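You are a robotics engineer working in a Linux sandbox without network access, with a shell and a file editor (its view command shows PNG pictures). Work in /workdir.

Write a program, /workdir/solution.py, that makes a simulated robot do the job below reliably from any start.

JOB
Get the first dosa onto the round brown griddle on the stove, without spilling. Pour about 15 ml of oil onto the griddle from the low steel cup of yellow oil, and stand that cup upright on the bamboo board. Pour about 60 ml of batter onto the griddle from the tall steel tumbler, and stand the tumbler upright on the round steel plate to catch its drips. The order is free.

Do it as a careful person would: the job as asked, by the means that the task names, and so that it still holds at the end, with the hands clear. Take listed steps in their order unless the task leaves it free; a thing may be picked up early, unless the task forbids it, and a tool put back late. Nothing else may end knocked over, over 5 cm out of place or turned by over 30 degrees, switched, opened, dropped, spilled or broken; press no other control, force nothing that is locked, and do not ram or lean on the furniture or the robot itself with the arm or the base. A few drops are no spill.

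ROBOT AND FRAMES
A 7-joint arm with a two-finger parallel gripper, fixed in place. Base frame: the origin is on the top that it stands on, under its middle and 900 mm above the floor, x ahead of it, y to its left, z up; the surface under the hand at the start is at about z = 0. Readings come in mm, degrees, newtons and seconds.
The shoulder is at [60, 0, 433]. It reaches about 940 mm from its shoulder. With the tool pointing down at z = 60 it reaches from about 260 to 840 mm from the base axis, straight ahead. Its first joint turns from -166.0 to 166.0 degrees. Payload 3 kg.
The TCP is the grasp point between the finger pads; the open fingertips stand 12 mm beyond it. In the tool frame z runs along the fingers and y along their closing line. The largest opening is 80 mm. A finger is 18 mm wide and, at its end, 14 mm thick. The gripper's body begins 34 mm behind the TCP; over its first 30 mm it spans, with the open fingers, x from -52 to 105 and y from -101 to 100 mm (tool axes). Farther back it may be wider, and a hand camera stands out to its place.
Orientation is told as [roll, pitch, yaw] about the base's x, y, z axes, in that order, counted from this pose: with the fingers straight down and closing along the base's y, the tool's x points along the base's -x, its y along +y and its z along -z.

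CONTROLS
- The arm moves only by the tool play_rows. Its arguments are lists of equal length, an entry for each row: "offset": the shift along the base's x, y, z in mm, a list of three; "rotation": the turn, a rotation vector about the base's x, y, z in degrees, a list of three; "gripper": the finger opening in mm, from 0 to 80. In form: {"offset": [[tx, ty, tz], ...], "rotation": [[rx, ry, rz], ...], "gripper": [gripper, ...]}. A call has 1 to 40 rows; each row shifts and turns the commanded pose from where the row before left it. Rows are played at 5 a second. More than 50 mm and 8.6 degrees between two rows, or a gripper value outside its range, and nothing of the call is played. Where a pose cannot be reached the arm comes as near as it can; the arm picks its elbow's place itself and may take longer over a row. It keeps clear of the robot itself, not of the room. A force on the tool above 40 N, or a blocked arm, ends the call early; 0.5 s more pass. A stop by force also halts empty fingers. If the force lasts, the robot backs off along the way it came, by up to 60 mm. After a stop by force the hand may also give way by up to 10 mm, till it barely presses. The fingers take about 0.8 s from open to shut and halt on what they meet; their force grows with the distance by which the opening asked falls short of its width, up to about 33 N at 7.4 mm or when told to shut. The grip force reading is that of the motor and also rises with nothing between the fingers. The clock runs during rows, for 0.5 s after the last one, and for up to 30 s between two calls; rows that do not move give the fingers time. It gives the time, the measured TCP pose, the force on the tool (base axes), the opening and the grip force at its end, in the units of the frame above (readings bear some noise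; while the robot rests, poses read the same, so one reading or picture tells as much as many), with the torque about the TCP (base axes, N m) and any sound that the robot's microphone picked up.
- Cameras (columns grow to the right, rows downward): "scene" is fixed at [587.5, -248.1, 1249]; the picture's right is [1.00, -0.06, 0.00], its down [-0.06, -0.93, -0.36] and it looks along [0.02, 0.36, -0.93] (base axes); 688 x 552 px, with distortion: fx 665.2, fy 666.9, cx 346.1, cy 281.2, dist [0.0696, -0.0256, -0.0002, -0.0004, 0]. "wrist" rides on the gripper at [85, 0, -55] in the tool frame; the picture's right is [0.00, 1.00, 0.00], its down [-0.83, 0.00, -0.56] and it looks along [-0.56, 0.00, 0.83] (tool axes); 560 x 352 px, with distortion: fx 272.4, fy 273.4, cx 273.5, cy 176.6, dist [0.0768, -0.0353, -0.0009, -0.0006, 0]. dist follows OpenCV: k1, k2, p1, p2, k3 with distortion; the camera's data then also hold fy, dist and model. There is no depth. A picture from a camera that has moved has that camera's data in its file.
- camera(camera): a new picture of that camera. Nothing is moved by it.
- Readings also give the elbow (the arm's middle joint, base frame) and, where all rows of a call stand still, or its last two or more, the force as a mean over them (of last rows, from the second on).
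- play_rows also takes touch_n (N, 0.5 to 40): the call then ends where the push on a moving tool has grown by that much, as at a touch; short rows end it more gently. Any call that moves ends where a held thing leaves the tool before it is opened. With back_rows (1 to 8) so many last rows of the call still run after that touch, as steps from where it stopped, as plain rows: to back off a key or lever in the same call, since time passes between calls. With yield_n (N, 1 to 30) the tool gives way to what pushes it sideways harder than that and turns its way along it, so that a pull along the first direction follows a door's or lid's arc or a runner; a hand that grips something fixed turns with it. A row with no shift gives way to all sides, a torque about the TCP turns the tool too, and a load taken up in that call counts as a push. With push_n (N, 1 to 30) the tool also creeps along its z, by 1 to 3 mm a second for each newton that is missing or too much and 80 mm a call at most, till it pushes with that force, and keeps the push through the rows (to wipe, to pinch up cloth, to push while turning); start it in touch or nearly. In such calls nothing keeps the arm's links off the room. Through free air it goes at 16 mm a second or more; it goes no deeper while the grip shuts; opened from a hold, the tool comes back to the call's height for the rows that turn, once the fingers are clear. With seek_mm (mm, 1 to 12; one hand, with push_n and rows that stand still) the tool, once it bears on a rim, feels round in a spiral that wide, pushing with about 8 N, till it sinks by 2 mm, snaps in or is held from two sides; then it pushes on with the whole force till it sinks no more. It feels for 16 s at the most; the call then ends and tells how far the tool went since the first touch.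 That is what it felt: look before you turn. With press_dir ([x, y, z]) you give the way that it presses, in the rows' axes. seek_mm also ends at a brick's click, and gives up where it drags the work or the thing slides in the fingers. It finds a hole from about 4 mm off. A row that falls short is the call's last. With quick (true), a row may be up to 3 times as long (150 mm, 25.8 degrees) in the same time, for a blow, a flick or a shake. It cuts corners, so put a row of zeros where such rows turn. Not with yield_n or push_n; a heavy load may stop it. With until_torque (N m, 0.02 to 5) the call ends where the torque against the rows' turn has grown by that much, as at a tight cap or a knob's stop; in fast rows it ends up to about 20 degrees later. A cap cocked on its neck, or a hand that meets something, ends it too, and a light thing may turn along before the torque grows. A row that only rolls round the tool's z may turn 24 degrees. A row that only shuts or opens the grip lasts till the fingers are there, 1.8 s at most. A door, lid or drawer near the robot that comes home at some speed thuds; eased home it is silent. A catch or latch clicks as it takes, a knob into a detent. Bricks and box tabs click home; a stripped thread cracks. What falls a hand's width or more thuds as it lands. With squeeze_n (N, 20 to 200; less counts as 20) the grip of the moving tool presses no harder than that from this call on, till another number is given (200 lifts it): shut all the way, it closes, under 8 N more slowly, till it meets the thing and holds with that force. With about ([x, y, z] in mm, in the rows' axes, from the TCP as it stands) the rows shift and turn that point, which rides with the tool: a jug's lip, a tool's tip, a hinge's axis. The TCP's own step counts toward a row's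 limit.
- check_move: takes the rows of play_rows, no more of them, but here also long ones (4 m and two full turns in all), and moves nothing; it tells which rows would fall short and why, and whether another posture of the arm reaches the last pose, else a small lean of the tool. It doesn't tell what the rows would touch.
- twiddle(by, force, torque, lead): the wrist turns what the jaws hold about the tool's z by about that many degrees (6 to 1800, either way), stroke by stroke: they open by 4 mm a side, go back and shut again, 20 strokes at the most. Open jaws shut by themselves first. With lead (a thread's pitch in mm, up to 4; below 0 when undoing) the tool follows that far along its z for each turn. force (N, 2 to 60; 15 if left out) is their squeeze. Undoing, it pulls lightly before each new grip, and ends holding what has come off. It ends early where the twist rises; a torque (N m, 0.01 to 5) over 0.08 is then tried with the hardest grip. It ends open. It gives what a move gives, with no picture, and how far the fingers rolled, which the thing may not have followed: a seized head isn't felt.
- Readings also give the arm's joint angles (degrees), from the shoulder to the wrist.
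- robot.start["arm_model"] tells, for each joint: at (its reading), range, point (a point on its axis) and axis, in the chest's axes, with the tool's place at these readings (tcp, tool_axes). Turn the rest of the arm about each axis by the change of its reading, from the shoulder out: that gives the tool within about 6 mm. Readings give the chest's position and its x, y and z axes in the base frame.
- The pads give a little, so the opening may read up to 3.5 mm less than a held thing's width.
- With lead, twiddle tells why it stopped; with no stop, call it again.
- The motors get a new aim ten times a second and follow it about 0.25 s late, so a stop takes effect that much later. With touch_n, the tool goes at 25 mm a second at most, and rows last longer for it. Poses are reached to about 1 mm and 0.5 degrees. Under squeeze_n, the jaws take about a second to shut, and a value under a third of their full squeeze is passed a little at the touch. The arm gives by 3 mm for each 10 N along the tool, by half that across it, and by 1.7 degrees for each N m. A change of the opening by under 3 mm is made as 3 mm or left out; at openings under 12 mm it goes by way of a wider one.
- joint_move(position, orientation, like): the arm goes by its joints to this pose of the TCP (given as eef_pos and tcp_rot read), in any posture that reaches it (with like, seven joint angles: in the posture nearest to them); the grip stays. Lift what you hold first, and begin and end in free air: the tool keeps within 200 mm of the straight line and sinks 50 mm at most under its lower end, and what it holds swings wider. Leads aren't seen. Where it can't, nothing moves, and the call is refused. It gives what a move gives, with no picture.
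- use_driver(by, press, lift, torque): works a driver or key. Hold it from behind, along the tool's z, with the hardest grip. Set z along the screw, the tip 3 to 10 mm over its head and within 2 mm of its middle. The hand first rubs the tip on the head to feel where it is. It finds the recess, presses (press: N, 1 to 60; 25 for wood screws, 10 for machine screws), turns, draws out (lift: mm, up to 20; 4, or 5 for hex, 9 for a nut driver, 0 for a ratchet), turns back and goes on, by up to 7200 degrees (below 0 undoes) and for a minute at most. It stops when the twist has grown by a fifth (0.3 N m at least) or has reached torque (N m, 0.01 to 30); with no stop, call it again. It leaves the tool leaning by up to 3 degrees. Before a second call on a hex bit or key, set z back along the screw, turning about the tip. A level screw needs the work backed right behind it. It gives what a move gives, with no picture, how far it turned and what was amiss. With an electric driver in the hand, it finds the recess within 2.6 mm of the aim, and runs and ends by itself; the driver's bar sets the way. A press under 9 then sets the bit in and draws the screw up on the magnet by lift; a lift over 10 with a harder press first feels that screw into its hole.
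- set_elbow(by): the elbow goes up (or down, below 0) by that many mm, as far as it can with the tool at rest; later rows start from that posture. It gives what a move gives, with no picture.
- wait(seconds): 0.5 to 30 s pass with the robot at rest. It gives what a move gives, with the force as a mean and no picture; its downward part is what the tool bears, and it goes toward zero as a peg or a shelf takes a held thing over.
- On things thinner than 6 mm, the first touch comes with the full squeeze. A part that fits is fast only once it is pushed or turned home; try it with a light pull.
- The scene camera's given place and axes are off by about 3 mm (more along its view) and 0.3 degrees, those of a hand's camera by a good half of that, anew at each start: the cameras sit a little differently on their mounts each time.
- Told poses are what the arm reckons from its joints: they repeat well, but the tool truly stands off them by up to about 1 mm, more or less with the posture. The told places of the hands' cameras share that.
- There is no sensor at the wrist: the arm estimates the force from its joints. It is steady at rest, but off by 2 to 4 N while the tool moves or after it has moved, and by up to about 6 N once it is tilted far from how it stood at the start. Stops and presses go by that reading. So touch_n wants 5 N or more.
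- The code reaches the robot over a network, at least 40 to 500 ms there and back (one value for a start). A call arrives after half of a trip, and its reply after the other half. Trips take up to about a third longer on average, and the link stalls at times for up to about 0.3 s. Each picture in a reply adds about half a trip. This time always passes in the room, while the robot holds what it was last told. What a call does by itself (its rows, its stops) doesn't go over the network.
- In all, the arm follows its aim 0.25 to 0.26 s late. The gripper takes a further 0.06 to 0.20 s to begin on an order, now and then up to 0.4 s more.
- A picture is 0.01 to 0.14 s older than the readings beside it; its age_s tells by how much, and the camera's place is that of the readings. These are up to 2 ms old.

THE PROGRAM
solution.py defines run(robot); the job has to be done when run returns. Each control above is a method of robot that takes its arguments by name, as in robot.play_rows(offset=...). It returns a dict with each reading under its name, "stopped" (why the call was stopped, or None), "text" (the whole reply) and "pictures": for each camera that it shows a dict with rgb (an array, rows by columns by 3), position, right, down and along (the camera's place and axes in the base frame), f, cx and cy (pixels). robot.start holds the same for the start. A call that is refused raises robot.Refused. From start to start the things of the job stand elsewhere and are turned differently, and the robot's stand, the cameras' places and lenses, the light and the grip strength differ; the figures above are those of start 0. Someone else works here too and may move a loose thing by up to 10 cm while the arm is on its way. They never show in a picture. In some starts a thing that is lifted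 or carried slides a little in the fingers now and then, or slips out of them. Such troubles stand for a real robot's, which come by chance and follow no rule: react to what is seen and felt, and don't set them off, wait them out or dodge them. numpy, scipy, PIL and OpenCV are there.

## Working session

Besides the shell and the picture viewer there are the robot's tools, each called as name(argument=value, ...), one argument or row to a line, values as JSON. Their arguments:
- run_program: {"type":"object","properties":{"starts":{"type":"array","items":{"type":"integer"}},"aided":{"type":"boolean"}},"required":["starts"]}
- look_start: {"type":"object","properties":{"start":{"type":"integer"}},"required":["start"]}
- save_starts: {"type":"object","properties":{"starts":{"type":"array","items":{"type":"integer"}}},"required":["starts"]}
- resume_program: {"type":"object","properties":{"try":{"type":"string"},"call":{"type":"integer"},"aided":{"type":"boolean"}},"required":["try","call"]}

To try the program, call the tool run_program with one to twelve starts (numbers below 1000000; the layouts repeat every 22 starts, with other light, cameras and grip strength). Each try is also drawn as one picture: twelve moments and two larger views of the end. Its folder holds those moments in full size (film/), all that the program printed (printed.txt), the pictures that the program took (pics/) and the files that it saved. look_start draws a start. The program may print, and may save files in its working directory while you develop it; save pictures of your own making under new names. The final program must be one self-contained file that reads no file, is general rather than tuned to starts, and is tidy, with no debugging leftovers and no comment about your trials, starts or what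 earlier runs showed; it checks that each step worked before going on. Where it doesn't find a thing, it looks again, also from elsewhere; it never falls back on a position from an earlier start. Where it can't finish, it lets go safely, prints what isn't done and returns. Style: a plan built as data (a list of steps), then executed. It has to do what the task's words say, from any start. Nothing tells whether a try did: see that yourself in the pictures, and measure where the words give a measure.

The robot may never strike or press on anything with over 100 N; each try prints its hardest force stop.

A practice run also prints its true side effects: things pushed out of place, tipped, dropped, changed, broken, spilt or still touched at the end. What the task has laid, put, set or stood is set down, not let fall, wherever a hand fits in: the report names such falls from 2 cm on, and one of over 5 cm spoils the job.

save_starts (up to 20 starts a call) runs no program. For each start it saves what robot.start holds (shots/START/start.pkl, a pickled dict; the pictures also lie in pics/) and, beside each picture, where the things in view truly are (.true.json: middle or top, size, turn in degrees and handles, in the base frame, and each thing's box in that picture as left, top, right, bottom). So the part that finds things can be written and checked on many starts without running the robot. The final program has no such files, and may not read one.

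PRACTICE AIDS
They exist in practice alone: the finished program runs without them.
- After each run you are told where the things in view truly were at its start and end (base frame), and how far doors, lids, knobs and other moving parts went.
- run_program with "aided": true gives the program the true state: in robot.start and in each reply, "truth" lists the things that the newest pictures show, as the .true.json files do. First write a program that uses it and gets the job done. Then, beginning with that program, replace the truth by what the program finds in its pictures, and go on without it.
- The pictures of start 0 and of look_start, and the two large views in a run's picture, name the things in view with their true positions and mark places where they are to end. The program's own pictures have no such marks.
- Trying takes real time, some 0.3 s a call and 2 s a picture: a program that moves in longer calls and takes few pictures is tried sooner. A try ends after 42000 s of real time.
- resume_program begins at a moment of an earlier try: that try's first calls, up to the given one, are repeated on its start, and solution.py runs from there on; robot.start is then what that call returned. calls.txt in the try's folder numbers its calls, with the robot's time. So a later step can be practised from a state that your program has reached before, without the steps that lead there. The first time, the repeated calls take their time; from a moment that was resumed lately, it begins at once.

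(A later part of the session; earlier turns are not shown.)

```bash
cd /workdir/dev; ls -la; cat mk.sh; cat p1_head.py p2_view.py p3_vessel.py
```

```text
total 200
drwxr-xr-x 2 agent agent  4096 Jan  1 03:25 .
drwxr-xr-x 8 agent agent  4096 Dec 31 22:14 ..
-rw-r--r-- 1 agent agent   945 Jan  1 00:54 b1.py
-rw-r--r-- 1 agent agent  1976 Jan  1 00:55 b2.py
-rw-r--r-- 1 agent agent  1738 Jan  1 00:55 b3.py
-rw-r--r-- 1 agent agent  2205 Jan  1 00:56 b4.py
-rw-r--r-- 1 agent agent   613 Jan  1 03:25 cache.py
-rw-r--r-- 1 agent agent  1413 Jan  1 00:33 col.py
-rw-r--r-- 1 agent agent   621 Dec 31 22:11 common.py
-rw-r--r-- 1 agent agent  1115 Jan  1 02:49 d1.py
-rw-r--r-- 1 agent agent  2023 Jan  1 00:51 d2.py
-rw-r--r-- 1 agent agent  1725 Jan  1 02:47 d_log.py
-rw-r--r-- 1 agent agent  1054 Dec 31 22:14 e1.py
-rw-r--r-- 1 agent agent  1072 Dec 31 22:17 e2.py
-rw-r--r-- 1 agent agent  2223 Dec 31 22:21 e3.py
-rw-r--r-- 1 agent agent  1190 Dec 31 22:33 e4.py
-rw-r--r-- 1 agent agent  2822 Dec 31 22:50 e5.py
-rw-r--r-- 1 agent agent  1363 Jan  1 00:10 e6.py
-rw-r--r-- 1 agent agent   470 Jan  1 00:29 e7.py
-rw-r--r-- 1 agent agent   759 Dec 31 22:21 gr.py
-rw-r--r-- 1 agent agent  2198 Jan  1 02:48 k1.py
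-rwxr-xr-x 1 agent agent   187 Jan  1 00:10 last.sh
-rw-r--r-- 1 agent agent  1262 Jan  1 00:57 lg.py
-rw-r--r-- 1 agent agent  4947 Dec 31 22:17 lib0.py
-rwxr-xr-x 1 agent agent    53 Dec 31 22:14 mk.sh
-rw-r--r-- 1 agent agent  1598 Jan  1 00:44 p1_head.py
-rw-r--r-- 1 agent agent  7144 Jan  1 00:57 p2_view.py
-rw-r--r-- 1 agent agent  6187 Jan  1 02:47 p3_vessel.py
-rw-r--r-- 1 agent agent 11227 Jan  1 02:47 p4_arm.py
-rw-r--r-- 1 agent agent 14113 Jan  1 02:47 p5_job.py
-rw-r--r-- 1 agent agent  4200 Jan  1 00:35 r1.py
-rw-r--r-- 1 agent agent  1586 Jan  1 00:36 r2.py
-rw-r--r-- 1 agent agent  1056 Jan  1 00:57 r3.py
-rw-r--r-- 1 agent agent  1352 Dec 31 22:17 scan.py
-rw-r--r-- 1 agent agent  1232 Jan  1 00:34 t1.py
-rw-r--r-- 1 agent agent  1395 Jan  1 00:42 t2.py
-rw-r--r-- 1 agent agent   901 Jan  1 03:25 t3.py
-rw-r--r-- 1 agent agent  1027 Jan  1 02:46 u1.py
-rw-r--r-- 1 agent agent   490 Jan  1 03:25 u2.py
-rw-r--r-- 1 agent agent   634 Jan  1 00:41 v1.py
-rw-r--r-- 1 agent agent  1487 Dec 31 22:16 vis0.py
#!/bin/sh
cd /workdir/dev; cat "$@" > ../solution.py
"""Pours batter and oil onto the griddle and stands each vessel in its place.

Both vessels are pinched by their wall.  The liquid in a vessel is measured from
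the line that it makes on the inner wall, and the vessel is tipped to the angle
at which it keeps all but the wanted amount.  Units: mm, degrees, ml, newtons.
"""
from dataclasses import dataclass, field, replace

import cv2
import numpy as np
from scipy import ndimage, optimize, signal
from scipy.spatial.transform import Rotation

UP = np.array([0.0, 0.0, 1.0])


class Trouble(Exception):
    """A step did not work."""


# ---------------------------------------------------------------- geometry

def turn(vector):
    """The matrix of a rotation vector in degrees."""
    return Rotation.from_rotvec(np.radians(vector)).as_matrix()


def turn_vector(matrix):
    return np.degrees(Rotation.from_matrix(matrix).as_rotvec())


def unit(vector):
    return vector / np.linalg.norm(vector, axis=-1, keepdims=True)


def bearing(degrees):
    """The level unit vector(s) at that angle from the base's x."""
    angle = np.radians(degrees)
    return np.stack([np.cos(angle), np.sin(angle), np.zeros_like(angle)], -1)


def azimuth(point):
    return float(np.degrees(np.arctan2(point[1], point[0])))


def at_height(point, z):
    return np.array([point[0], point[1], z], float)


def apart(a, b):
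    """The level distance between two points."""
    return float(np.hypot(a[0] - b[0], a[1] - b[1]))


def ramp(value, zero, one):
    """0 at `zero`, 1 at `one` and beyond."""
    return np.clip((value - zero) / (one - zero), 0.0, 1.0)
# ---------------------------------------------------------------- pictures

class View:
    """A picture with its camera.  `hidden` masks what the robot itself covers."""

    def __init__(self, picture):
        self.rgb = np.asarray(picture["rgb"], np.float32)
        self.eye = np.array(picture["position"], float)
        self.axes = np.array([picture["right"], picture["down"], picture["along"]], float)
        self.focal = np.array([picture["f"], picture.get("fy", picture["f"])], float)
        self.middle = np.array([picture["cx"], picture["cy"]], float)
        self.dist = np.array(picture.get("dist", np.zeros(5)), float)
        self.hidden = np.zeros(self.rgb.shape[:2], np.uint8)

    def project(self, points):
        local = (np.asarray(points, float) - self.eye) @ self.axes.T
        depth = np.maximum(local[..., 2], 1e-3)
        x, y = local[..., 0] / depth, local[..., 1] / depth
        r2 = np.minimum(x * x + y * y, 1.8)
        k1, k2, p1, p2, k3 = self.dist
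        gain = 1 + r2 * (k1 + r2 * (k2 + r2 * k3))
        u = x * gain + 2 * p1 * np.clip(x * y, -2, 2) + p2 * (r2 + 2 * np.minimum(x * x, 2))
        v = y * gain + 2 * p2 * np.clip(x * y, -2, 2) + p1 * (r2 + 2 * np.minimum(y * y, 2))
        return np.clip(np.stack([u, v], -1) * self.focal + self.middle, -5000, 5000)

    def sample(self, pixels, image=None):
        """Values at a two-dimensional array of pixels, and which of them are in plain sight."""
        u, v = (np.ascontiguousarray(pixels[..., i], np.float32) for i in (0, 1))
        values = cv2.remap(self.rgb if image is None else image, u, v, cv2.INTER_LINEAR,
                           borderMode=cv2.BORDER_REPLICATE)
        hidden = cv2.remap(self.hidden, u, v, cv2.INTER_NEAREST,
                           borderMode=cv2.BORDER_CONSTANT, borderValue=1)
        return values, hidden == 0

    def hide(self, points, margin=3):
        """Masks the convex body with these corners."""
        hull = cv2.convexHull(np.round(self.project(points)).astype(np.int32))
        cv2.fillConvexPoly(self.hidden, hull, 1)
        cv2.polylines(self.hidden, [hull], True, 1, 2 * margin)

    def roughness(self):
        """Local speckle: high on granite, low on steel, wood and tiles."""
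        grey = self.rgb.mean(2)
        smooth = cv2.GaussianBlur(grey, (0, 0), 2)
        return (np.abs(grey - smooth) / (smooth + 5)).astype(np.float32)

    def granite(self):
        """The mean colour and the roughness of the counter top, which stand in for white."""
        rough = cv2.medianBlur(np.clip(self.roughness() * 500, 0, 255).astype(np.uint8), 11)
        counter = rough >= 0.7 * np.percentile(rough, 90)
        return self.rgb[counter].mean(0), max(float(np.median(rough[counter])) / 500, 1e-3)


class TopView:
    """A picture redrawn as seen from above, true to scale on the level of `centre`."""

    def __init__(self, view, granite, centre, half, step):
        white, speckle = granite
        ticks = np.arange(-half, half + step / 2, step)
        x, y = np.meshgrid(centre[0] + ticks, centre[1] + ticks)
        self.points = np.stack([x, y, np.full_like(x, centre[2])], -1)
        self.step = step
        pixels = view.project(self.points)
        span = np.linalg.norm(view.eye - centre) / view.focal[0] / step
        rgb, self.seen = view.sample(pixels, cv2.GaussianBlur(view.rgb, (0, 0), max(0.5, 0.5 / span)))
        self.log = np.log(rgb / white + 0.02)
        soft = cv2.GaussianBlur(self.log, (0, 0), max(1.0, 0.8 * span))
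        self.light = np.exp(soft.mean(2))
        self.red, self.yellow = soft[..., 0] - soft[..., 1], soft[..., 1] - soft[..., 2]
        rough = view.sample(pixels, cv2.GaussianBlur(view.roughness(), (0, 0), 2))[0]
        self.smooth = ramp(rough / speckle, 0.9, 0.45)

    def _ring(self, inner, outer):
        ticks = np.arange(-int(outer / self.step) - 1, int(outer / self.step) + 2) * self.step
        offset = ticks[None, :] + 1j * ticks[:, None]
        depth = np.minimum(np.abs(offset) - inner if inner else np.inf, outer - np.abs(offset))
        weight = np.clip(depth / self.step + 0.5, 0, 1)
        return weight / weight.sum(), np.angle(offset)

    def _average(self, values, weight, kernel):
        share = signal.fftconvolve(self.seen.astype(np.float32), weight, "same")
        return signal.fftconvolve(values * self.seen, kernel, "same").real / np.maximum(share, 0.55)

    def mean(self, values, inner, outer):
        """The mean of `values` over a ring round each point."""
        weight, _ = self._ring(inner, outer)
        return self._average(values, weight, weight)

    def roundness(self, radius, band=2.5):
        """How well edges follow a circle round each point: 0 for clutter, 1 at best."""
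        gx = cv2.Sobel(self.log, cv2.CV_32F, 1, 0) / 8
        gy = cv2.Sobel(self.log, cv2.CV_32F, 0, 1) / 8
        edges = ((gx + 1j * gy) ** 2).sum(2) / ((gx * gx + gy * gy).sum(2) + 0.003)
        weight, angle = self._ring(radius - band, radius + band)
        return self._average(edges, weight, weight * np.exp(-2j * angle))

    def rays(self, values, distances, aside):
        """`values` along a ray from the middle for each degree, shifted sideways by `aside`."""
        angles = np.arange(360.0)[:, None]
        offsets = distances[:, None] * bearing(angles) + aside * bearing(angles + 90)
        column, row, _ = np.round(offsets / self.step).astype(int).transpose(2, 0, 1) + len(values) // 2
        return (values * self.seen)[row, column]

    def peaks(self, score, count=3, spacing=50):
        """The best places, as (score, point), best first."""
        score, found = score.copy(), []
        for _ in range(count):
            best = np.unravel_index(np.argmax(score), score.shape)
            found.append((float(score[best]), self.points[best].copy()))
            score[np.linalg.norm(self.points - self.points[best], axis=2) < spacing] = -1
        return found


def griddle_score(top):
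    brown = ramp(top.red, 0.04, 0.11) * ramp(top.red, 0.6, 0.45) * ramp(top.yellow - top.red, 0.06, -0.02)
    return (top.mean(brown, 0, 136) - top.mean(brown, 146, 166)) * 0.5 + top.roundness(140)


def plate_score(top):
    steel = top.smooth * ramp(top.red, -0.01, -0.05) * ramp(np.abs(top.yellow + 0.04), 0.14, 0.08)
    return top.mean(steel, 0, 98) * (top.roundness(120, 4) + top.roundness(102, 4))


def tumbler_score(top):
    grey = ramp(top.red, 0.02, -0.03) * ramp(top.red, -0.25, -0.18) * ramp(np.abs(top.yellow), 0.2, 0.12)
    dark = ramp(top.light, 1.0, 0.7)
    fill = top.mean(grey * dark, 0, 33)
    return fill * (top.roundness(37) + 0.5 * (top.mean(dark, 27, 35) - top.mean(dark, 40, 48)))


def oil_cup_score(top):
    oil = ramp(top.yellow, 0.2, 0.35) * ramp(np.abs(top.red), 0.14, 0.07)
    return top.mean(oil, 0, 26) - 2 * top.mean(oil, 42, 60)


def board_wood(top):
    """Where the bamboo board lies bare."""
    wood = (ramp(top.yellow, 0.04, 0.09) * ramp(top.yellow, 0.45, 0.35) * ramp(top.red, -0.05, -0.01)
            * ramp(top.yellow - top.red, -0.03, 0.02) * ramp(top.light, 0.6, 0.8) * top.smooth)
    return top.mean(wood, 0, 9) > 0.5


# ---------------------------------------------------------------- vessels

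@dataclass(frozen=True)
class Vessel:
    """The shape of a round vessel and the way to take it."""
    name: str
    height: float
    edges: tuple        # circles that show at the mouth: (radius, depth under the rim)
    bore: tuple         # inside profile from the floor up: (height, radius)
    wall: float         # radius at which the wall is pinched
    depth: float        # how far under the rim the pinch is
    dips: tuple         # steepness of the fingers, the preferred one first
    lean: float         # outward lean of the fingers that matches the wall
    steepest: float     # the most that it is ever tipped

    @property
    def radius(self):
        return self.edges[0][0]

    def inner(self, z):
        return np.interp(z, *zip(*self.bore))


@dataclass(frozen=True)
class Rim:
    """Where a vessel is: the middle of its mouth and its axis."""
    centre: np.ndarray
    axis: np.ndarray = field(default_factory=UP.copy)

    def moved(self, rotation, pivot, shift):
        return Rim(pivot + shift + rotation @ (self.centre - pivot), rotation @ self.axis)

    def spokes(self, count):
        """Unit vectors round the axis."""
        first = unit(np.cross(self.axis, np.eye(3)[np.argmin(np.abs(self.axis))]))
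        angle = np.linspace(0, 2 * np.pi, count, endpoint=False)[:, None]
        return np.cos(angle) * first + np.sin(angle) * np.cross(self.axis, first)

    @property
    def tilt(self):
        return float(np.degrees(np.arccos(np.clip(self.axis[2], -1, 1))))


def fit_rim(view, vessel, guess, pivot, freedoms):
    """Fits the mouth of a vessel to the edges in a picture.

    Each row of `freedoms` is a shift and a turn about `pivot` by which `guess` may
    well be off.  Returns the rim and the share of its outline that lies on edges.
    """
    count, pitch = 240, 0.5
    across = np.arange(-30, 30.1, pitch)
    middle = len(across) // 2
    spokes = guess.spokes(count)
    model = np.concatenate([guess.centre - guess.axis * depth + spokes * radius
                            for radius, depth in vessel.edges]) - pivot
    log = cv2.GaussianBlur(np.log(view.rgb + 25), (0, 0), 0.8)
    slopes = [cv2.Sobel(log, cv2.CV_32F, dx, 1 - dx) / 8 for dx in (1, 0)]
    rays = np.arange(len(model))
    random = np.random.default_rng(0)

    def outline(x):
        motion = x @ freedoms
        return view.project(pivot + motion[:3] + model @ turn(motion[3:]).T)

    def probe(x):
        """Edge strength across the outline, and how the outline moves with x."""
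        pixels = outline(x)
        loops = pixels.reshape(-1, count, 2)
        tangent = unit(np.roll(loops, -1, 1) - np.roll(loops, 1, 1) + 1e-9).reshape(-1, 2)
        normal = tangent[:, ::-1] * [1, -1]
        strip = pixels[:, None] + across[None, :, None] * normal[:, None]
        (gx, seen), (gy, _) = (view.sample(strip, slope) for slope in slopes)
        on, off = (((gx * d[:, :1, None] + gy * d[:, 1:, None]) ** 2).sum(2) for d in (normal, tangent))
        moves = np.stack([((outline(x + 0.01 * e) - pixels) * normal).sum(1) * 100
                          for e in np.eye(len(x))], 1)
        return np.sqrt(on) * seen, (on - off) / (on + off + 0.03 ** 2) * seen, seen, moves

    x = np.zeros(len(freedoms))
    for width in (1.0, 0.4):
        _, aligned, _, moves = probe(x)
        mean, spread = np.zeros(len(x)), np.eye(len(x)) * width ** 2
        for blur in (5, 4, 3, 2, 1.5, 1) if width == 1 else (2, 1.5, 1, 1):
            tries = random.multivariate_normal(mean, spread, 2500)
            index = np.clip(np.round(tries @ moves[::2].T / pitch) + middle, 0, 2 * middle).astype(int)
            score = ndimage.gaussian_filter1d(aligned, blur, axis=1)[rays[::2], index].mean(1)
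            best = tries[np.argsort(0.004 * ((x + tries) ** 2).sum(1) - score)[:50]]
            mean, spread = best.mean(0), 2 * np.cov(best.T) + 1e-5 * np.eye(len(x))
        x = x + mean
    for width in (1.5, 1.2, 1.0, 1.0, 1.0, 1.0):
        strength, aligned, seen, moves = probe(x)
        weight = (strength * np.maximum(aligned, 0)) ** 3 * np.exp(-0.5 * (across / width) ** 2)
        offset = weight @ across / (weight.sum(1) + 1e-12)
        trust = np.maximum(aligned[:, middle], 0) ** 2 / (1 + (offset / 0.4) ** 2)
        normal = (moves * trust[:, None]).T
        x = x + np.linalg.solve(normal @ moves + 2 * np.eye(len(x)), normal @ offset - 2 * x)
    motion, visible = x @ freedoms, seen[:, middle]
    quality = aligned[visible, middle].sum() / max(visible.sum(), 0.4 * len(rays))
    return guess.moved(turn(motion[3:]), pivot, motion[:3]), float(quality)


def standing_freedoms(level, height):
    return np.diag([level, level, height, 0.0, 0.0, 0.0])[:3]


def held_freedoms(axes, scale=1.0):
    """A pinched vessel slides along the pads and turns about them."""
    shifts = axes.T * np.array([1.5, 0.8, 1.5])[:, None]
    return scale * np.block([[shifts, np.zeros((3, 3))], [np.zeros((3, 3)), 2.0 * np.eye(3)]])


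def unroll_wall(view, vessel, rim, levels, count=240):
    """The inner wall where liquid of each of these levels would meet it."""
    spokes = rim.spokes(count)
    z = levels[:, None] - vessel.inner(levels)[:, None] * spokes[:, 2] / rim.axis[2]
    points = rim.centre + (z - vessel.height)[..., None] * rim.axis + vessel.inner(z)[..., None] * spokes
    rgb, seen = view.sample(view.project(points))
    sight = view.eye - points
    radius, depth = vessel.edges[-1]
    mouth = rim.centre - rim.axis * depth
    crossing = points + sight * (((mouth - points) @ rim.axis) / (sight @ rim.axis))[..., None]
    facing = -(unit(sight) * spokes).sum(2)
    return rgb, seen & (np.linalg.norm(crossing - mouth, axis=2) < radius - 1) & (facing > 0.12)


TUMBLER = Vessel("steel tumbler", 96.5, edges=((37.2, 0.0),), bore=((1.5, 27.7), (88.0, 32.5), (96.5, 36.5)),
                 wall=33.0, depth=15.5, dips=(66, 75), lean=4.0, steepest=84.0)
OIL_CUP = Vessel("oil cup", 41.7, edges=((41.7, 0.0), (36.6, 1.5)), bore=((1.5, 32.2), (40.2, 36.3), (41.7, 41.0)),
                 wall=35.0, depth=8.5, dips=(75, 66, 83), lean=6.0, steepest=60.0)
```

```bash
cd /workdir/dev; cat p4_arm.py
```

```text
# ---------------------------------------------------------------- arm

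def box(xs, ys, zs):
    return np.array([(x, y, z) for x in xs for y in ys for z in zs], float)


# Points on the hand's body, its side box and its camera, in the tool frame.
HAND = np.concatenate([box((-24, 24), np.linspace(-101, 101, 9), (-34, -105)),
                       box((-55,), (-13, 13), (-44, -80)),
                       box((96,), (-13, 13), (-48,)), box((109,), (-13, 13), (-67,))])
TOOL_AT_REST = np.diag([-1.0, 1.0, -1.0])


def fingers(gap):
    """The convex parts of both fingers in the tool frame."""
    parts = [box((-10, 10), (0, 14), (-5, 13)),
             np.concatenate([box((-10, 10), (7, 14), (-4,)), box((-10, 10), (11, 26), (-20,))]),
             box((-11, 11), (10, 26), (-20, -34))]
    return [(part + [0, gap / 2, 0]) * [1, side, 1] for part in parts for side in (-1, 1)]


@dataclass(frozen=True)
class Pose:
    """The tool: its grasp point, and its axes as columns."""
    position: np.ndarray
    axes: np.ndarray

    @property
    def heading(self):
        """The level direction in which the hand's camera stands out."""
        return azimuth(self.axes[:, 1]) + 90

    def raised(self, by):
        return Pose(self.position + by * UP, self.axes)

    def at(self, z):
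        return Pose(at_height(self.position, z), self.axes)

    def place(self, points):
        return self.position + points @ self.axes.T

    def outward(self, rim):
        return Rim(self.place(rim.centre), self.axes @ rim.axis)

    def inward(self, rim):
        return Rim((rim.centre - self.position) @ self.axes, rim.axis @ self.axes)


@dataclass(frozen=True)
class Block:
    """An obstacle: a rounded rectangle that stands up to the height of `top`."""
    top: np.ndarray
    radius: float
    half: tuple = (0.0, 0.0)
    heading: float = 0.0

    def distance(self, points):
        local = (points - self.top) @ turn(self.heading * UP)
        level = np.linalg.norm(np.maximum(np.abs(local[:, :2]) - self.half, 0), axis=1) - self.radius
        return float(np.hypot(np.maximum(level, 0), np.maximum(local[:, 2], 0)).min())


class Kinematics:
    """The arm as a chain of turning axes."""

    def __init__(self, start):
        model = start["arm_model"]
        chest, origin = np.array(start["chest axes"]).T, np.array(start["chest position"])
        self.rest = np.array(model["at"])
        self.low, self.high = np.array(model["range"], float).T
        self.low[3] = max(self.low[3], 34.0)    # below this the elbow is stretched out
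        self.points = np.array(model["point"]) @ chest.T + origin
        self.axes = unit(np.array(model["axis"]) @ chest.T)
        self.tool = Pose(chest @ model["tcp"] + origin,
                         Rotation.from_matrix(chest @ np.array(model["tool_axes"]).T).as_matrix())

    def forward(self, joints):
        """The tool's pose, and a point and the axis of each joint."""
        rotation, shift, points, axes = np.eye(3), np.zeros(3), [], []
        for point, axis, step in zip(self.points, self.axes, turn(self.axes * (joints - self.rest)[:, None])):
            points.append(rotation @ point + shift)
            axes.append(rotation @ axis)
            rotation, shift = rotation @ step, points[-1] - rotation @ step @ point
        tool = Pose(rotation @ self.tool.position + shift, rotation @ self.tool.axes)
        return tool, np.array(points), np.array(axes)

    def solve(self, pose, joints):
        """Joint angles near the given ones that reach the pose, and their least margin to a limit."""
        middle, half = (self.low + self.high) / 2, (self.high - self.low) / 2
        for count in range(40):
            tool, points, axes = self.forward(joints)
            error = np.r_[pose.position - tool.position,
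                          200 * np.radians(turn_vector(pose.axes @ tool.axes.T))]
            if count >= 8 and np.abs(error).max() < 1:
                return joints, float((half - np.abs(joints - middle)).min())
            jacobian = np.r_[np.cross(axes, tool.position - points).T, 200 * axes.T]
            inverse = jacobian.T @ np.linalg.inv(jacobian @ jacobian.T + 25 * np.eye(6))
            relax = -0.1 * ((joints - middle) / half) ** 7 - 0.2 * np.radians(joints[2]) * np.eye(7)[2]
            step = inverse @ error + (count < 20) * (relax - inverse @ jacobian @ relax)
            step *= min(1, 0.3 / (np.abs(step).max() + 1e-9))
            joints = np.clip(joints + np.degrees(step), self.low, self.high)
        return joints, 0.0

    def margin(self, poses, joints):
        """The least margin to a joint's limit while going through these poses."""
        least = np.inf
        for pose in poses:
            joints, margin = self.solve(pose, joints)
            least = min(least, margin)
            if least <= 0:
                break
        return least


class Arm:
    """Smooth moves, the grip and the cameras."""

    def __init__(self, robot):
        self.robot = robot
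        self.state = robot.start
        self.kinematics = Kinematics(robot.start)
        self.opening = float(np.clip(round(self.gap), 0, 80))
        self.eye_shift = np.zeros(3)    # how far the wrist camera sits off its told place, in tool axes

    @property
    def pose(self):
        axes = Rotation.from_euler("xyz", self.state["tcp_rot"], degrees=True).as_matrix() @ TOOL_AT_REST
        return Pose(np.array(self.state["eef_pos"], float), axes)

    @property
    def joints(self):
        return np.array(self.state["joint angles"], float)

    @property
    def gap(self):
        return self.state["finger_gap"]

    def play(self, poses, **options):
        """Plays a row for each pose.  Returns whether the rows were stopped."""
        pairs = list(zip([self.pose, *poses], poses))
        self.state = self.robot.play_rows(offset=[(b.position - a.position).tolist() for a, b in pairs],
                                          rotation=[turn_vector(b.axes @ a.axes.T).tolist() for a, b in pairs],
                                          gripper=[self.opening] * len(pairs), **options)
        return bool(self.state["stopped"])

    def sweep(self, path, length):
        """Follows path(0) to path(1), by 1 / length a row at most, starting and stopping gently."""
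        legs = int(length // 24) + 1
        count = int(np.ceil(length / legs * np.pi / 2)) + 2
        shares = (1 - np.cos(np.linspace(0, np.pi, count + 1)[1:])) / 2
        for leg in range(legs):
            poses = [path((leg + share) / legs) for share in shares]
            if self.play(poses):
                raise Trouble(f"the arm was stopped: {self.state['stopped']}")
            if (np.linalg.norm(self.pose.position - poses[-1].position) > 8
                    or np.linalg.norm(turn_vector(self.pose.axes @ poses[-1].axes.T)) > 3):
                raise Trouble("the arm fell short of its aim")

    def way(self, goal, twist=0.0, bow=0.0, stride=30.0):
        """A path to the goal and its length in rows.

        It turns about the vertical the way round that is nearest to `twist`, and bows toward the base by `bow`.
        """
        start = self.pose
        twist += (goal.heading - start.heading - twist + 180) % 360 - 180
        rest = turn_vector(turn(-twist * UP) @ goal.axes @ start.axes.T)
        shift = goal.position - start.position
        inward = -bow * bearing(azimuth(start.position + shift / 2))

        def path(share):
            return Pose(start.position + share * shift + np.sin(np.pi * share) * inward,
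                        turn(share * twist * UP) @ turn(share * rest) @ start.axes)
        return path, max((np.linalg.norm(shift) + 2 * abs(bow)) / stride, (abs(twist) + np.linalg.norm(rest)) / 7.5)

    def glide(self, goal, stride=30.0):
        self.sweep(*self.way(goal, stride=stride))

    def travel(self, goal, twist, stride=30.0):
        """A long move, bowed where the straight way would take the joints near their limits."""
        def merit(bow):
            path, _ = self.way(goal, twist, bow)
            margin = self.kinematics.margin([path(share) for share in np.linspace(0.1, 0.9, 9)], self.joints)
            return min(margin, 20) - abs(bow) / 40
        self.sweep(*self.way(goal, twist, max((0, 80, 160, 240, -80), key=merit), stride))

    def descend(self, depth, stride, force):
        """Goes down until it touches something.  Returns whether it did."""
        start, count = self.pose, max(1, int(np.ceil(depth / stride)))
        return self.play([start.raised(-depth * (row + 1) / count) for row in range(count)], touch_n=force)

    def grip(self, opening):
        self.opening = float(opening)
        self.play([self.pose] * 3)

    def rest(self, seconds):
        self.state = self.robot.wait(seconds=seconds)

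    def look(self, camera):
        """A new picture, with the robot masked."""
        view, pose = View(self.robot.camera(camera=camera)["pictures"][camera]), self.pose
        if camera == "wrist":
            view.eye += pose.axes @ self.eye_shift
        for part in fingers(self.gap):
            view.hide(pose.place(part), 4)
        if camera == "scene":
            view.hide(pose.place(HAND))
            chain = [np.zeros(3), *self.kinematics.forward(self.joints)[1], pose.place(-150 * UP)]
            ball = np.concatenate([80 * np.eye(3), -80 * np.eye(3), box(*[(-48, 48)] * 3)])
            for near, far in zip(chain, chain[1:]):
                view.hide(np.concatenate([near + ball, far + ball]))
        return view

    def choose(self, routes, obstacles, load=(), wrist=None):
        """Picks the route and the heading with most room for the hand and the joints.

        A route gives the poses to be reached for a heading.  Earlier routes are preferred, and so is a last
        joint near `wrist` (else near where it is).  Returns the route's number, the heading and the turn to it.
        """
        here, best, choice = self.pose, -np.inf, None
        wrist = self.joints[6] if wrist is None else wrist
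        body = np.concatenate([HAND, *load, *fingers(self.gap)])
        for number, route in enumerate(routes):
            for twist in sorted(range(-320, 321, 5), key=lambda twist: abs(self.joints[6] - twist - wrist)):
                poses = route(here.heading + twist)
                swing = (azimuth(poses[0].position) - azimuth(here.position) + 180) % 360 - 180
                joints = self.joints + [swing, 0, 0, 0, 0, 0, swing - twist]
                room = min(block.distance(pose.place(body)) for pose in poses for block in obstacles)
                score = 2 * min(room / 30, 1) - abs(joints[6] - wrist) / 400 - 0.3 * number
                if room < 5 or score + 1 <= best or not self.kinematics.low[6] < joints[6] < self.kinematics.high[6]:
                    continue
                margin = min(self.kinematics.margin(poses, joints), 25)
                if margin >= 3 and score + margin / 25 > best:
                    best, choice = score + margin / 25, (number, here.heading + twist, twist)
                    self.last_choice = (room, margin)
        if choice is None:
            raise Trouble("no way of the hand is clear and within reach")
        return choice
```

```bash
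cd /workdir/dev; cat p5_job.py d_log.py d1.py
```

```text
# ---------------------------------------------------------------- the job

@dataclass(frozen=True)
class Thing:
    """Something round that is looked for."""
    name: str
    score: object       # rates each point of a top view
    level: float        # the height at which it shows
    needed: float       # the least score that counts
    radius: float
    top: float


GRIDDLE = Thing("griddle", griddle_score, 140.0, 0.7, 142.0, 143.0)
PLATE = Thing("steel plate", plate_score, 20.0, 0.35, 124.0, 22.0)
THINGS = {TUMBLER: Thing(TUMBLER.name, tumbler_score, 96.5, 0.45, 38.0, 98.0),
          OIL_CUP: Thing(OIL_CUP.name, oil_cup_score, 25.0, 0.4, 42.0, 45.0)}
PLATE_FLOOR, BOARD_TOP = 4.0, 18.0
TRAVEL = 285.0          # height of the grasp point on the way
OPEN = 26.0             # opening for a wall
POURING_WRIST = -80.0   # angle of the last joint from which the hand can tip far
PINCH = (3.0, 6.5)      # gap with a wall deep between the pads


def pinch_pose(vessel, centre, heading, dip):
    """The pose that has the wall between the pads, with the vessel to the left of the heading."""
    ahead, right = bearing(heading), bearing(heading - 90)
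    axes = turn(ahead * vessel.lean) @ turn(right * (90 - dip)) @ np.stack([ahead, right, -UP], 1)
    return Pose(centre - vessel.depth * UP + vessel.wall * right, axes)


@dataclass(frozen=True)
class Hold:
    """A vessel in the fingers, with its rim in the tool frame."""
    vessel: Vessel
    rim: Rim

    @property
    def outline(self):
        ring = self.rim.centre + self.rim.spokes(16) * (self.vessel.radius + 1)
        return np.concatenate([ring, ring - self.rim.axis * self.vessel.height])

    def _axes(self, heading, tilt):
        """The tool's axes for that tilt toward the heading, and the lip in the tool frame."""
        left = unit(np.cross(self.rim.axis, [1.0, 0.0, 0.0]))
        own = np.stack([np.cross(left, self.rim.axis), left, self.rim.axis])
        return (turn(heading * UP) @ turn([0.0, tilt, 0.0]) @ own,
                self.rim.centre + own[0] * self.vessel.radius)

    def standing(self, foot, heading):
        axes, _ = self._axes(heading, 0.0)
        return Pose(foot + self.vessel.height * UP - axes @ self.rim.centre, axes)

    def pouring(self, griddle, heading, tilt):
        """The lip over the griddle's middle, as low as the vessel and the hand allow."""
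        axes, lip = self._axes(heading, tilt)
        lowest = ((np.concatenate([HAND, self.outline]) - lip) @ axes[2]).min()
        point = at_height(griddle - 12 * bearing(heading), GRIDDLE.top + 14 + max(-lowest, 16))
        return Pose(point - axes @ lip, axes)


class Cook:
    """The steps of the job."""

    def __init__(self, robot):
        self.arm = Arm(robot)
        self.places = {}        # where each thing was last seen
        self.fixtures = [Block(400 * UP, 130.0)]
        self.hold = None
        self.filled, self.left = {}, {}

    # -- looking

    def obstacles(self, but=None):
        return self.fixtures + [Block(at_height(place, thing.top), thing.radius)
                                for thing, place in self.places.items() if thing is not but]

    def view(self, camera):
        view = self.arm.look(camera)
        if self.hold:
            view.hide(self.arm.pose.place(self.hold.outline), 4)
        return view

    def spot(self, thing, view, near=None):
        """Where the picture shows the thing, within reach and, if given, near that point; or None."""
        centre, half = (np.array([450.0, 0.0]), 750) if near is None else (near, 150 + thing.radius + 30)
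        top = TopView(view, view.granite(), at_height(centre, thing.level), half, 3 if near is None else 2)
        x, y = top.points[..., 0], top.points[..., 1]
        allowed = (np.hypot(x, y) > 200) & (np.hypot(x, y) < 1020) & (x > 0) & (np.abs(y) < 2.2 * x + 100)
        if near is not None:
            allowed &= np.hypot(x - near[0], y - near[1]) < 150
        if thing is not GRIDDLE and GRIDDLE in self.places:
            for block in self.fixtures[1:]:
                allowed &= np.hypot(x - self.places[GRIDDLE][0], y - self.places[GRIDDLE][1]) > 150
        score, point = top.peaks(np.where(allowed, thing.score(top), -1), 1)[0]
        self.note("spot", thing.name, round(score, 2), np.round(point))
        return point if score >= thing.needed else None

    def lookouts(self):
        """Pictures from where the arm is, then from a row of places over the counter."""
        yield self.view("scene")
        yield self.view("wrist")
        for angle in (25, -10, -45, 55):
            here = self.arm.pose
            self.arm.glide(here.at(max(here.position[2], TRAVEL)))
            swing = angle - azimuth(here.position)
            self.arm.travel(Pose(at_height(600 * bearing(angle), 420), turn(swing * UP) @ here.axes), swing)
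            yield self.view("scene")
            yield self.view("wrist")

    def find(self, thing):
        for view in self.lookouts():
            point = self.spot(thing, view)
            if point is not None:
                self.places[thing] = point
                return view
        raise Trouble(f"the {thing.name} was not found")

    def note(self, *words):
        pass

    # -- steps

    def survey(self):
        """Finds the griddle, the stove under it and its handle, and whatever else is in sight."""
        view = self.find(GRIDDLE)
        griddle, granite = self.places[GRIDDLE], view.granite()
        top = TopView(view, granite, at_height(griddle, 95), 540, 3)
        steel = sum(np.sign(170 - abs(aside)) * top.rays(top.smooth, np.arange(-120, 470, 10), aside)
                    for aside in (-195, -145, 145, 195))
        along = float(np.argmax(steel.mean(1)))
        top = TopView(view, granite, at_height(griddle, 165), 330, 3)
        left, bar, right = (top.rays(np.log(top.light), np.arange(180, 310, 5), aside) for aside in (28, 0, -28))
        handle = float(np.argmax(ramp(np.minimum(left, right) - bar, 0, 0.4).mean(1)))
        stove = griddle + 170 * bearing(along)
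        self.note("stove", along, handle)
        self.fixtures += [Block(at_height(stove, 97), 5.0, (302, 166), along),
                          *(Block(at_height(stove + knob * bearing(along), 80), 5.0, (20, 186), along)
                            for knob in (-110, 110)),
                          Block(at_height(griddle + 255 * bearing(handle), 185), 18.0, (70, 0), handle)]
        for thing in (PLATE, *THINGS.values()):
            point = self.spot(thing, view)
            if point is not None:
                self.places[thing] = point

    def approach(self, vessel):
        """Brings the open fingers just over the vessel's wall.  Returns the pose that pinches it."""
        arm, thing = self.arm, THINGS[vessel]
        for _ in range(6):
            arm.glide(arm.pose.at(max(arm.pose.position[2], TRAVEL)))
            if thing not in self.places:
                self.find(thing)
            centre = at_height(self.places[thing], vessel.height)
            routes = [lambda heading, dip=dip: [pose := pinch_pose(vessel, centre, heading, dip), pose.at(TRAVEL)]
                      for dip in vessel.dips]
            arm.opening = OPEN
            number, heading, twist = arm.choose(routes, self.obstacles(thing), wrist=POURING_WRIST)
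            dip = vessel.dips[number]
            self.note("pick", round(heading), twist, dip, np.array(arm.last_choice))
            arm.travel(routes[number](heading)[1], twist, 45)
            seen = self.spot(thing, arm.look("wrist"), centre)
            if seen is None:
                del self.places[thing]
                continue
            self.places[thing] = seen
            if apart(seen, centre) > 25:
                continue
            rim = Rim(at_height(seen, vessel.height))
            for _ in range(3):
                aim = rim.centre
                arm.glide(pinch_pose(vessel, aim, heading, dip).raised(vessel.depth + 35))
                view = arm.look("wrist")
                rim, quality = fit_rim(view, vessel, rim, rim.centre, standing_freedoms(5, 4))
                self.note("rim", np.round(rim.centre, 1), round(quality, 2))
                if quality < 0.45 or abs(rim.centre[2] - vessel.height) > 12:
                    break
                rim = Rim(rim.centre + view.axes[2] * (vessel.height - rim.centre[2]) / view.axes[2, 2])
                self.places[thing] = rim.centre
                if apart(rim.centre, aim) < 5:
                    return rim, pinch_pose(vessel, at_height(rim.centre, vessel.height), heading, dip)
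        raise Trouble(f"the {vessel.name} could not be made out from near")

    def pick(self, vessel):
        arm = self.arm
        for _ in range(4):
            rim, pinch = self.approach(vessel)
            arm.glide(pinch.raised(vessel.depth + 20))
            if not arm.descend(arm.pose.position[2] - pinch.position[2], 5, 8):
                arm.grip(0)
                self.note("gap", arm.gap, arm.pose.position - pinch.position)
                if PINCH[0] < arm.gap < PINCH[1]:
                    expected = pinch.inward(rim)
                    self.hold = Hold(vessel, expected)
                    self.watch((2.5,))
                    arm.eye_shift += expected.centre - self.hold.rim.centre
                    self.note("eye", arm.eye_shift)
                    self.hold = Hold(vessel, Rim(expected.centre, self.hold.rim.axis))
                    self.origin = at_height(self.places.pop(THINGS[vessel]), 0)
                    arm.glide(arm.pose.raised(15), stride=6)
                    self.watch()
                    arm.glide(arm.pose.at(TRAVEL), stride=20)
                    return
                arm.grip(OPEN)
            arm.glide(pinch.raised(vessel.depth + 35))
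        raise Trouble(f"the {vessel.name} could not be taken")

    def watch(self, scales=(1, 3)):
        """Sees how the vessel sits in the fingers now."""
        view, pose, hold = self.arm.look("wrist"), self.arm.pose, self.hold
        for scale in scales:
            rim, quality = fit_rim(view, hold.vessel, pose.outward(hold.rim), pose.position,
                                   held_freedoms(pose.axes, scale))
            new = pose.inward(rim)
            self.note("held", self.arm.gap, np.round(new.centre, 2), np.round(np.degrees(new.axis), 2),
                      round(quality, 2), "tilt", round(rim.tilt, 1))
            if quality > 0.45:
                self.hold = Hold(hold.vessel, new)
                return view, rim
        raise Trouble(f"the {hold.vessel.name} is not seen in the fingers")

    def tip(self, place, heading, start, end, pace):
        self.arm.sweep(lambda share: self.hold.pouring(place, heading, start + share * (end - start)),
                       abs(end - start) / pace)

    def carry_to_griddle(self, griddle):
        arm = self.arm
        self.watch()

        def route(heading):
            poses = [self.hold.pouring(griddle, heading, tilt) for tilt in (0, 15, 45, self.hold.vessel.steepest)]
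            return [poses[0].at(TRAVEL), *poses]
        _, heading, twist = arm.choose([route], self.obstacles(GRIDDLE), [self.hold.outline])
        self.note("pour", round(heading), twist, np.array(arm.last_choice))
        arm.travel(route(heading)[0], twist)
        self.spot(GRIDDLE, self.view("wrist"), griddle)
        arm.glide(route(heading)[1], stride=15)
        return heading

    def plate_spot(self, view, near):
        point = self.spot(PLATE, view, near)
        if point is None:
            return None
        self.places[PLATE] = point
        return at_height(point, PLATE_FLOOR)

    def board_spot(self, view, near):
        """A bare place on the board, well inside its edges and easy to reach; or None."""
        centre, half = (np.array([450.0, 0.0]), 750) if near is None else (near, 260)
        top = TopView(view, view.granite(), at_height(centre, BOARD_TOP), half, 3)
        wood = board_wood(top)
        room = ndimage.distance_transform_edt(wood) * top.step
        reach = np.linalg.norm(top.points[..., :2], axis=2)
        away = np.abs(reach - 480) if near is None else np.linalg.norm(top.points - at_height(near, BOARD_TOP), axis=2)
        point = top.peaks(np.minimum(room, 100) - 0.1 * away, 1)[0][1]
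        self.note("board", point, room.max())
        return point if room.max() > 60 else None

    def stand(self, vessel, where):
        arm = self.arm
        arm.glide(arm.pose.at(TRAVEL), stride=15)
        foot = next((spot for view in self.lookouts() if (spot := where(self, view, None)) is not None), None)
        if foot is None:
            raise Trouble("its place was not found")
        _, heading, twist = arm.choose([lambda heading: [pose := self.hold.standing(foot, heading), pose.at(TRAVEL)]],
                                       self.obstacles(PLATE))
        self.note("stand", round(heading), twist, np.array(arm.last_choice))
        arm.travel(self.hold.standing(foot, heading).at(TRAVEL), twist)
        where(self, self.view("wrist"), foot)
        self.watch()
        arm.glide(self.hold.standing(foot, heading).raised(50))
        where(self, self.view("wrist"), foot)
        self.set_down(foot, heading)

    def set_down(self, foot, heading):
        arm, vessel = self.arm, self.hold.vessel
        down = self.hold.standing(foot, heading)
        arm.glide(down.raised(10), stride=12)
        for _ in range(4):
            touched = arm.descend(arm.pose.position[2] - down.position[2] + 12, 1.5, 6)
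            self.note("down", touched, arm.pose.position - down.position, arm.state["force"])
            if touched and arm.pose.position[2] - down.position[2] < 4:
                break
        arm.grip(OPEN)
        self.hold = None
        arm.glide(arm.pose.raised(vessel.depth + 35), stride=12)
        rim, quality = fit_rim(arm.look("wrist"), vessel, Rim(foot + vessel.height * UP), foot, standing_freedoms(4, 2))
        self.note("stood", rim.centre - foot, round(quality, 2))
        self.places[THINGS[vessel]] = rim.centre
        arm.glide(arm.pose.at(TRAVEL))


# ---- dev
import pickle, traceback
np.set_printoptions(precision=2, suppress=True, linewidth=200)
class Spy:
    def __init__(s, robot):
        s._r = robot; s.start = robot.start; s.Refused = robot.Refused; s.last = robot.start; s.log = []; s.tag = ''; s.cook = None; s.n = 0; s.moves=[]
    def __getattr__(s, name):
        def call(**kw):
            r = getattr(s._r, name)(**kw); s.n += 1
            if name == 'camera':
                h = s.cook and s.cook.hold
                s.log.append(dict(tag=s.tag, cam=kw['camera'], pic=r['pictures'][kw['camera']], truth=r.get('truth'), n=s.n,
                                  by=[f.name for f in traceback.extract_stack()[-6:-1]],
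                                  eye=s.cook.arm.eye_shift.copy(), hold=h and (h.vessel.name, h.rim.centre, h.rim.axis),
                                  read={k: v for k, v in s.last.items() if k not in ('pictures', 'truth', 'text', 'arm_model')}))
            elif 'eef_pos' in r:
                s.last = r; s.moves.append((s.n, r['t'], r['eef_pos'], r['tcp_rot'], r['joint angles'], r['finger_gap'], r['force'], r['stopped']))
            return r
        return call
def dev_run(robot, cls, work):
    spy = Spy(robot); cook = cls(spy); spy.cook = cook; cook.spy = spy
    out = open('notes.txt', 'w')
    def note(*w): print(f'[{spy.n} p{len(spy.log)-1} t{spy.last["t"]:.0f}]', *w, file=out, flush=True)
    cook.note = note
    try: work(cook)
    except Exception as e: traceback.print_exc(file=out); print('EXC', repr(e))
    finally:
        pickle.dump(spy.log, open('log.pkl', 'wb')); pickle.dump(spy.moves, open('moves.pkl', 'wb'))
        q = np.array([m[4] for m in spy.moves]); note('q min', q.min(0), 'max', q.max(0))
def work(c):
    c.survey()
    k = int(c.spy.start['eef_pos'][0] * 10) % 3
    for v, angles, where in ((TUMBLER, (69 + 2 * k, 76 + k), Cook.plate_spot), (OIL_CUP, (38 + 2 * k, 46 + 2 * k), Cook.board_spot)):
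        c.spy.tag = v.name
        c.pick(v); g = at_height(720 * bearing(azimuth(c.places[GRIDDLE]) - 23), 0) if v is TUMBLER else at_height(660 * bearing(azimuth(c.places[GRIDDLE]) - 26), 0)
        for n, a in enumerate(angles):
            c.spy.tag = v.name
            if n: c.arm.glide(c.arm.pose.at(TRAVEL)); g = c.places[GRIDDLE]
            elif v is TUMBLER: g = at_height(560 * bearing(azimuth(c.places[GRIDDLE]) - 20), 0)
            h = c.carry_to_griddle(g)
            c.arm.rest(2); c.spy.tag = v.name + ' level pre'; c.watch()
            c.spy.tag = v.name + f' tip {a}'
            c.tip(g, h, 0, a - 15, 4); c.watch(); c.tip(g, h, a - 15, a, 1.5); c.arm.rest(4); c.watch()
            c.tip(g, h, a, 0, 4); c.arm.rest(2); c.spy.tag = v.name + f' level {a}'; c.watch()
        c.spy.tag = v.name
        c.stand(v, where)
    c.view('scene')
def run(robot): dev_run(robot, Cook, work)
```

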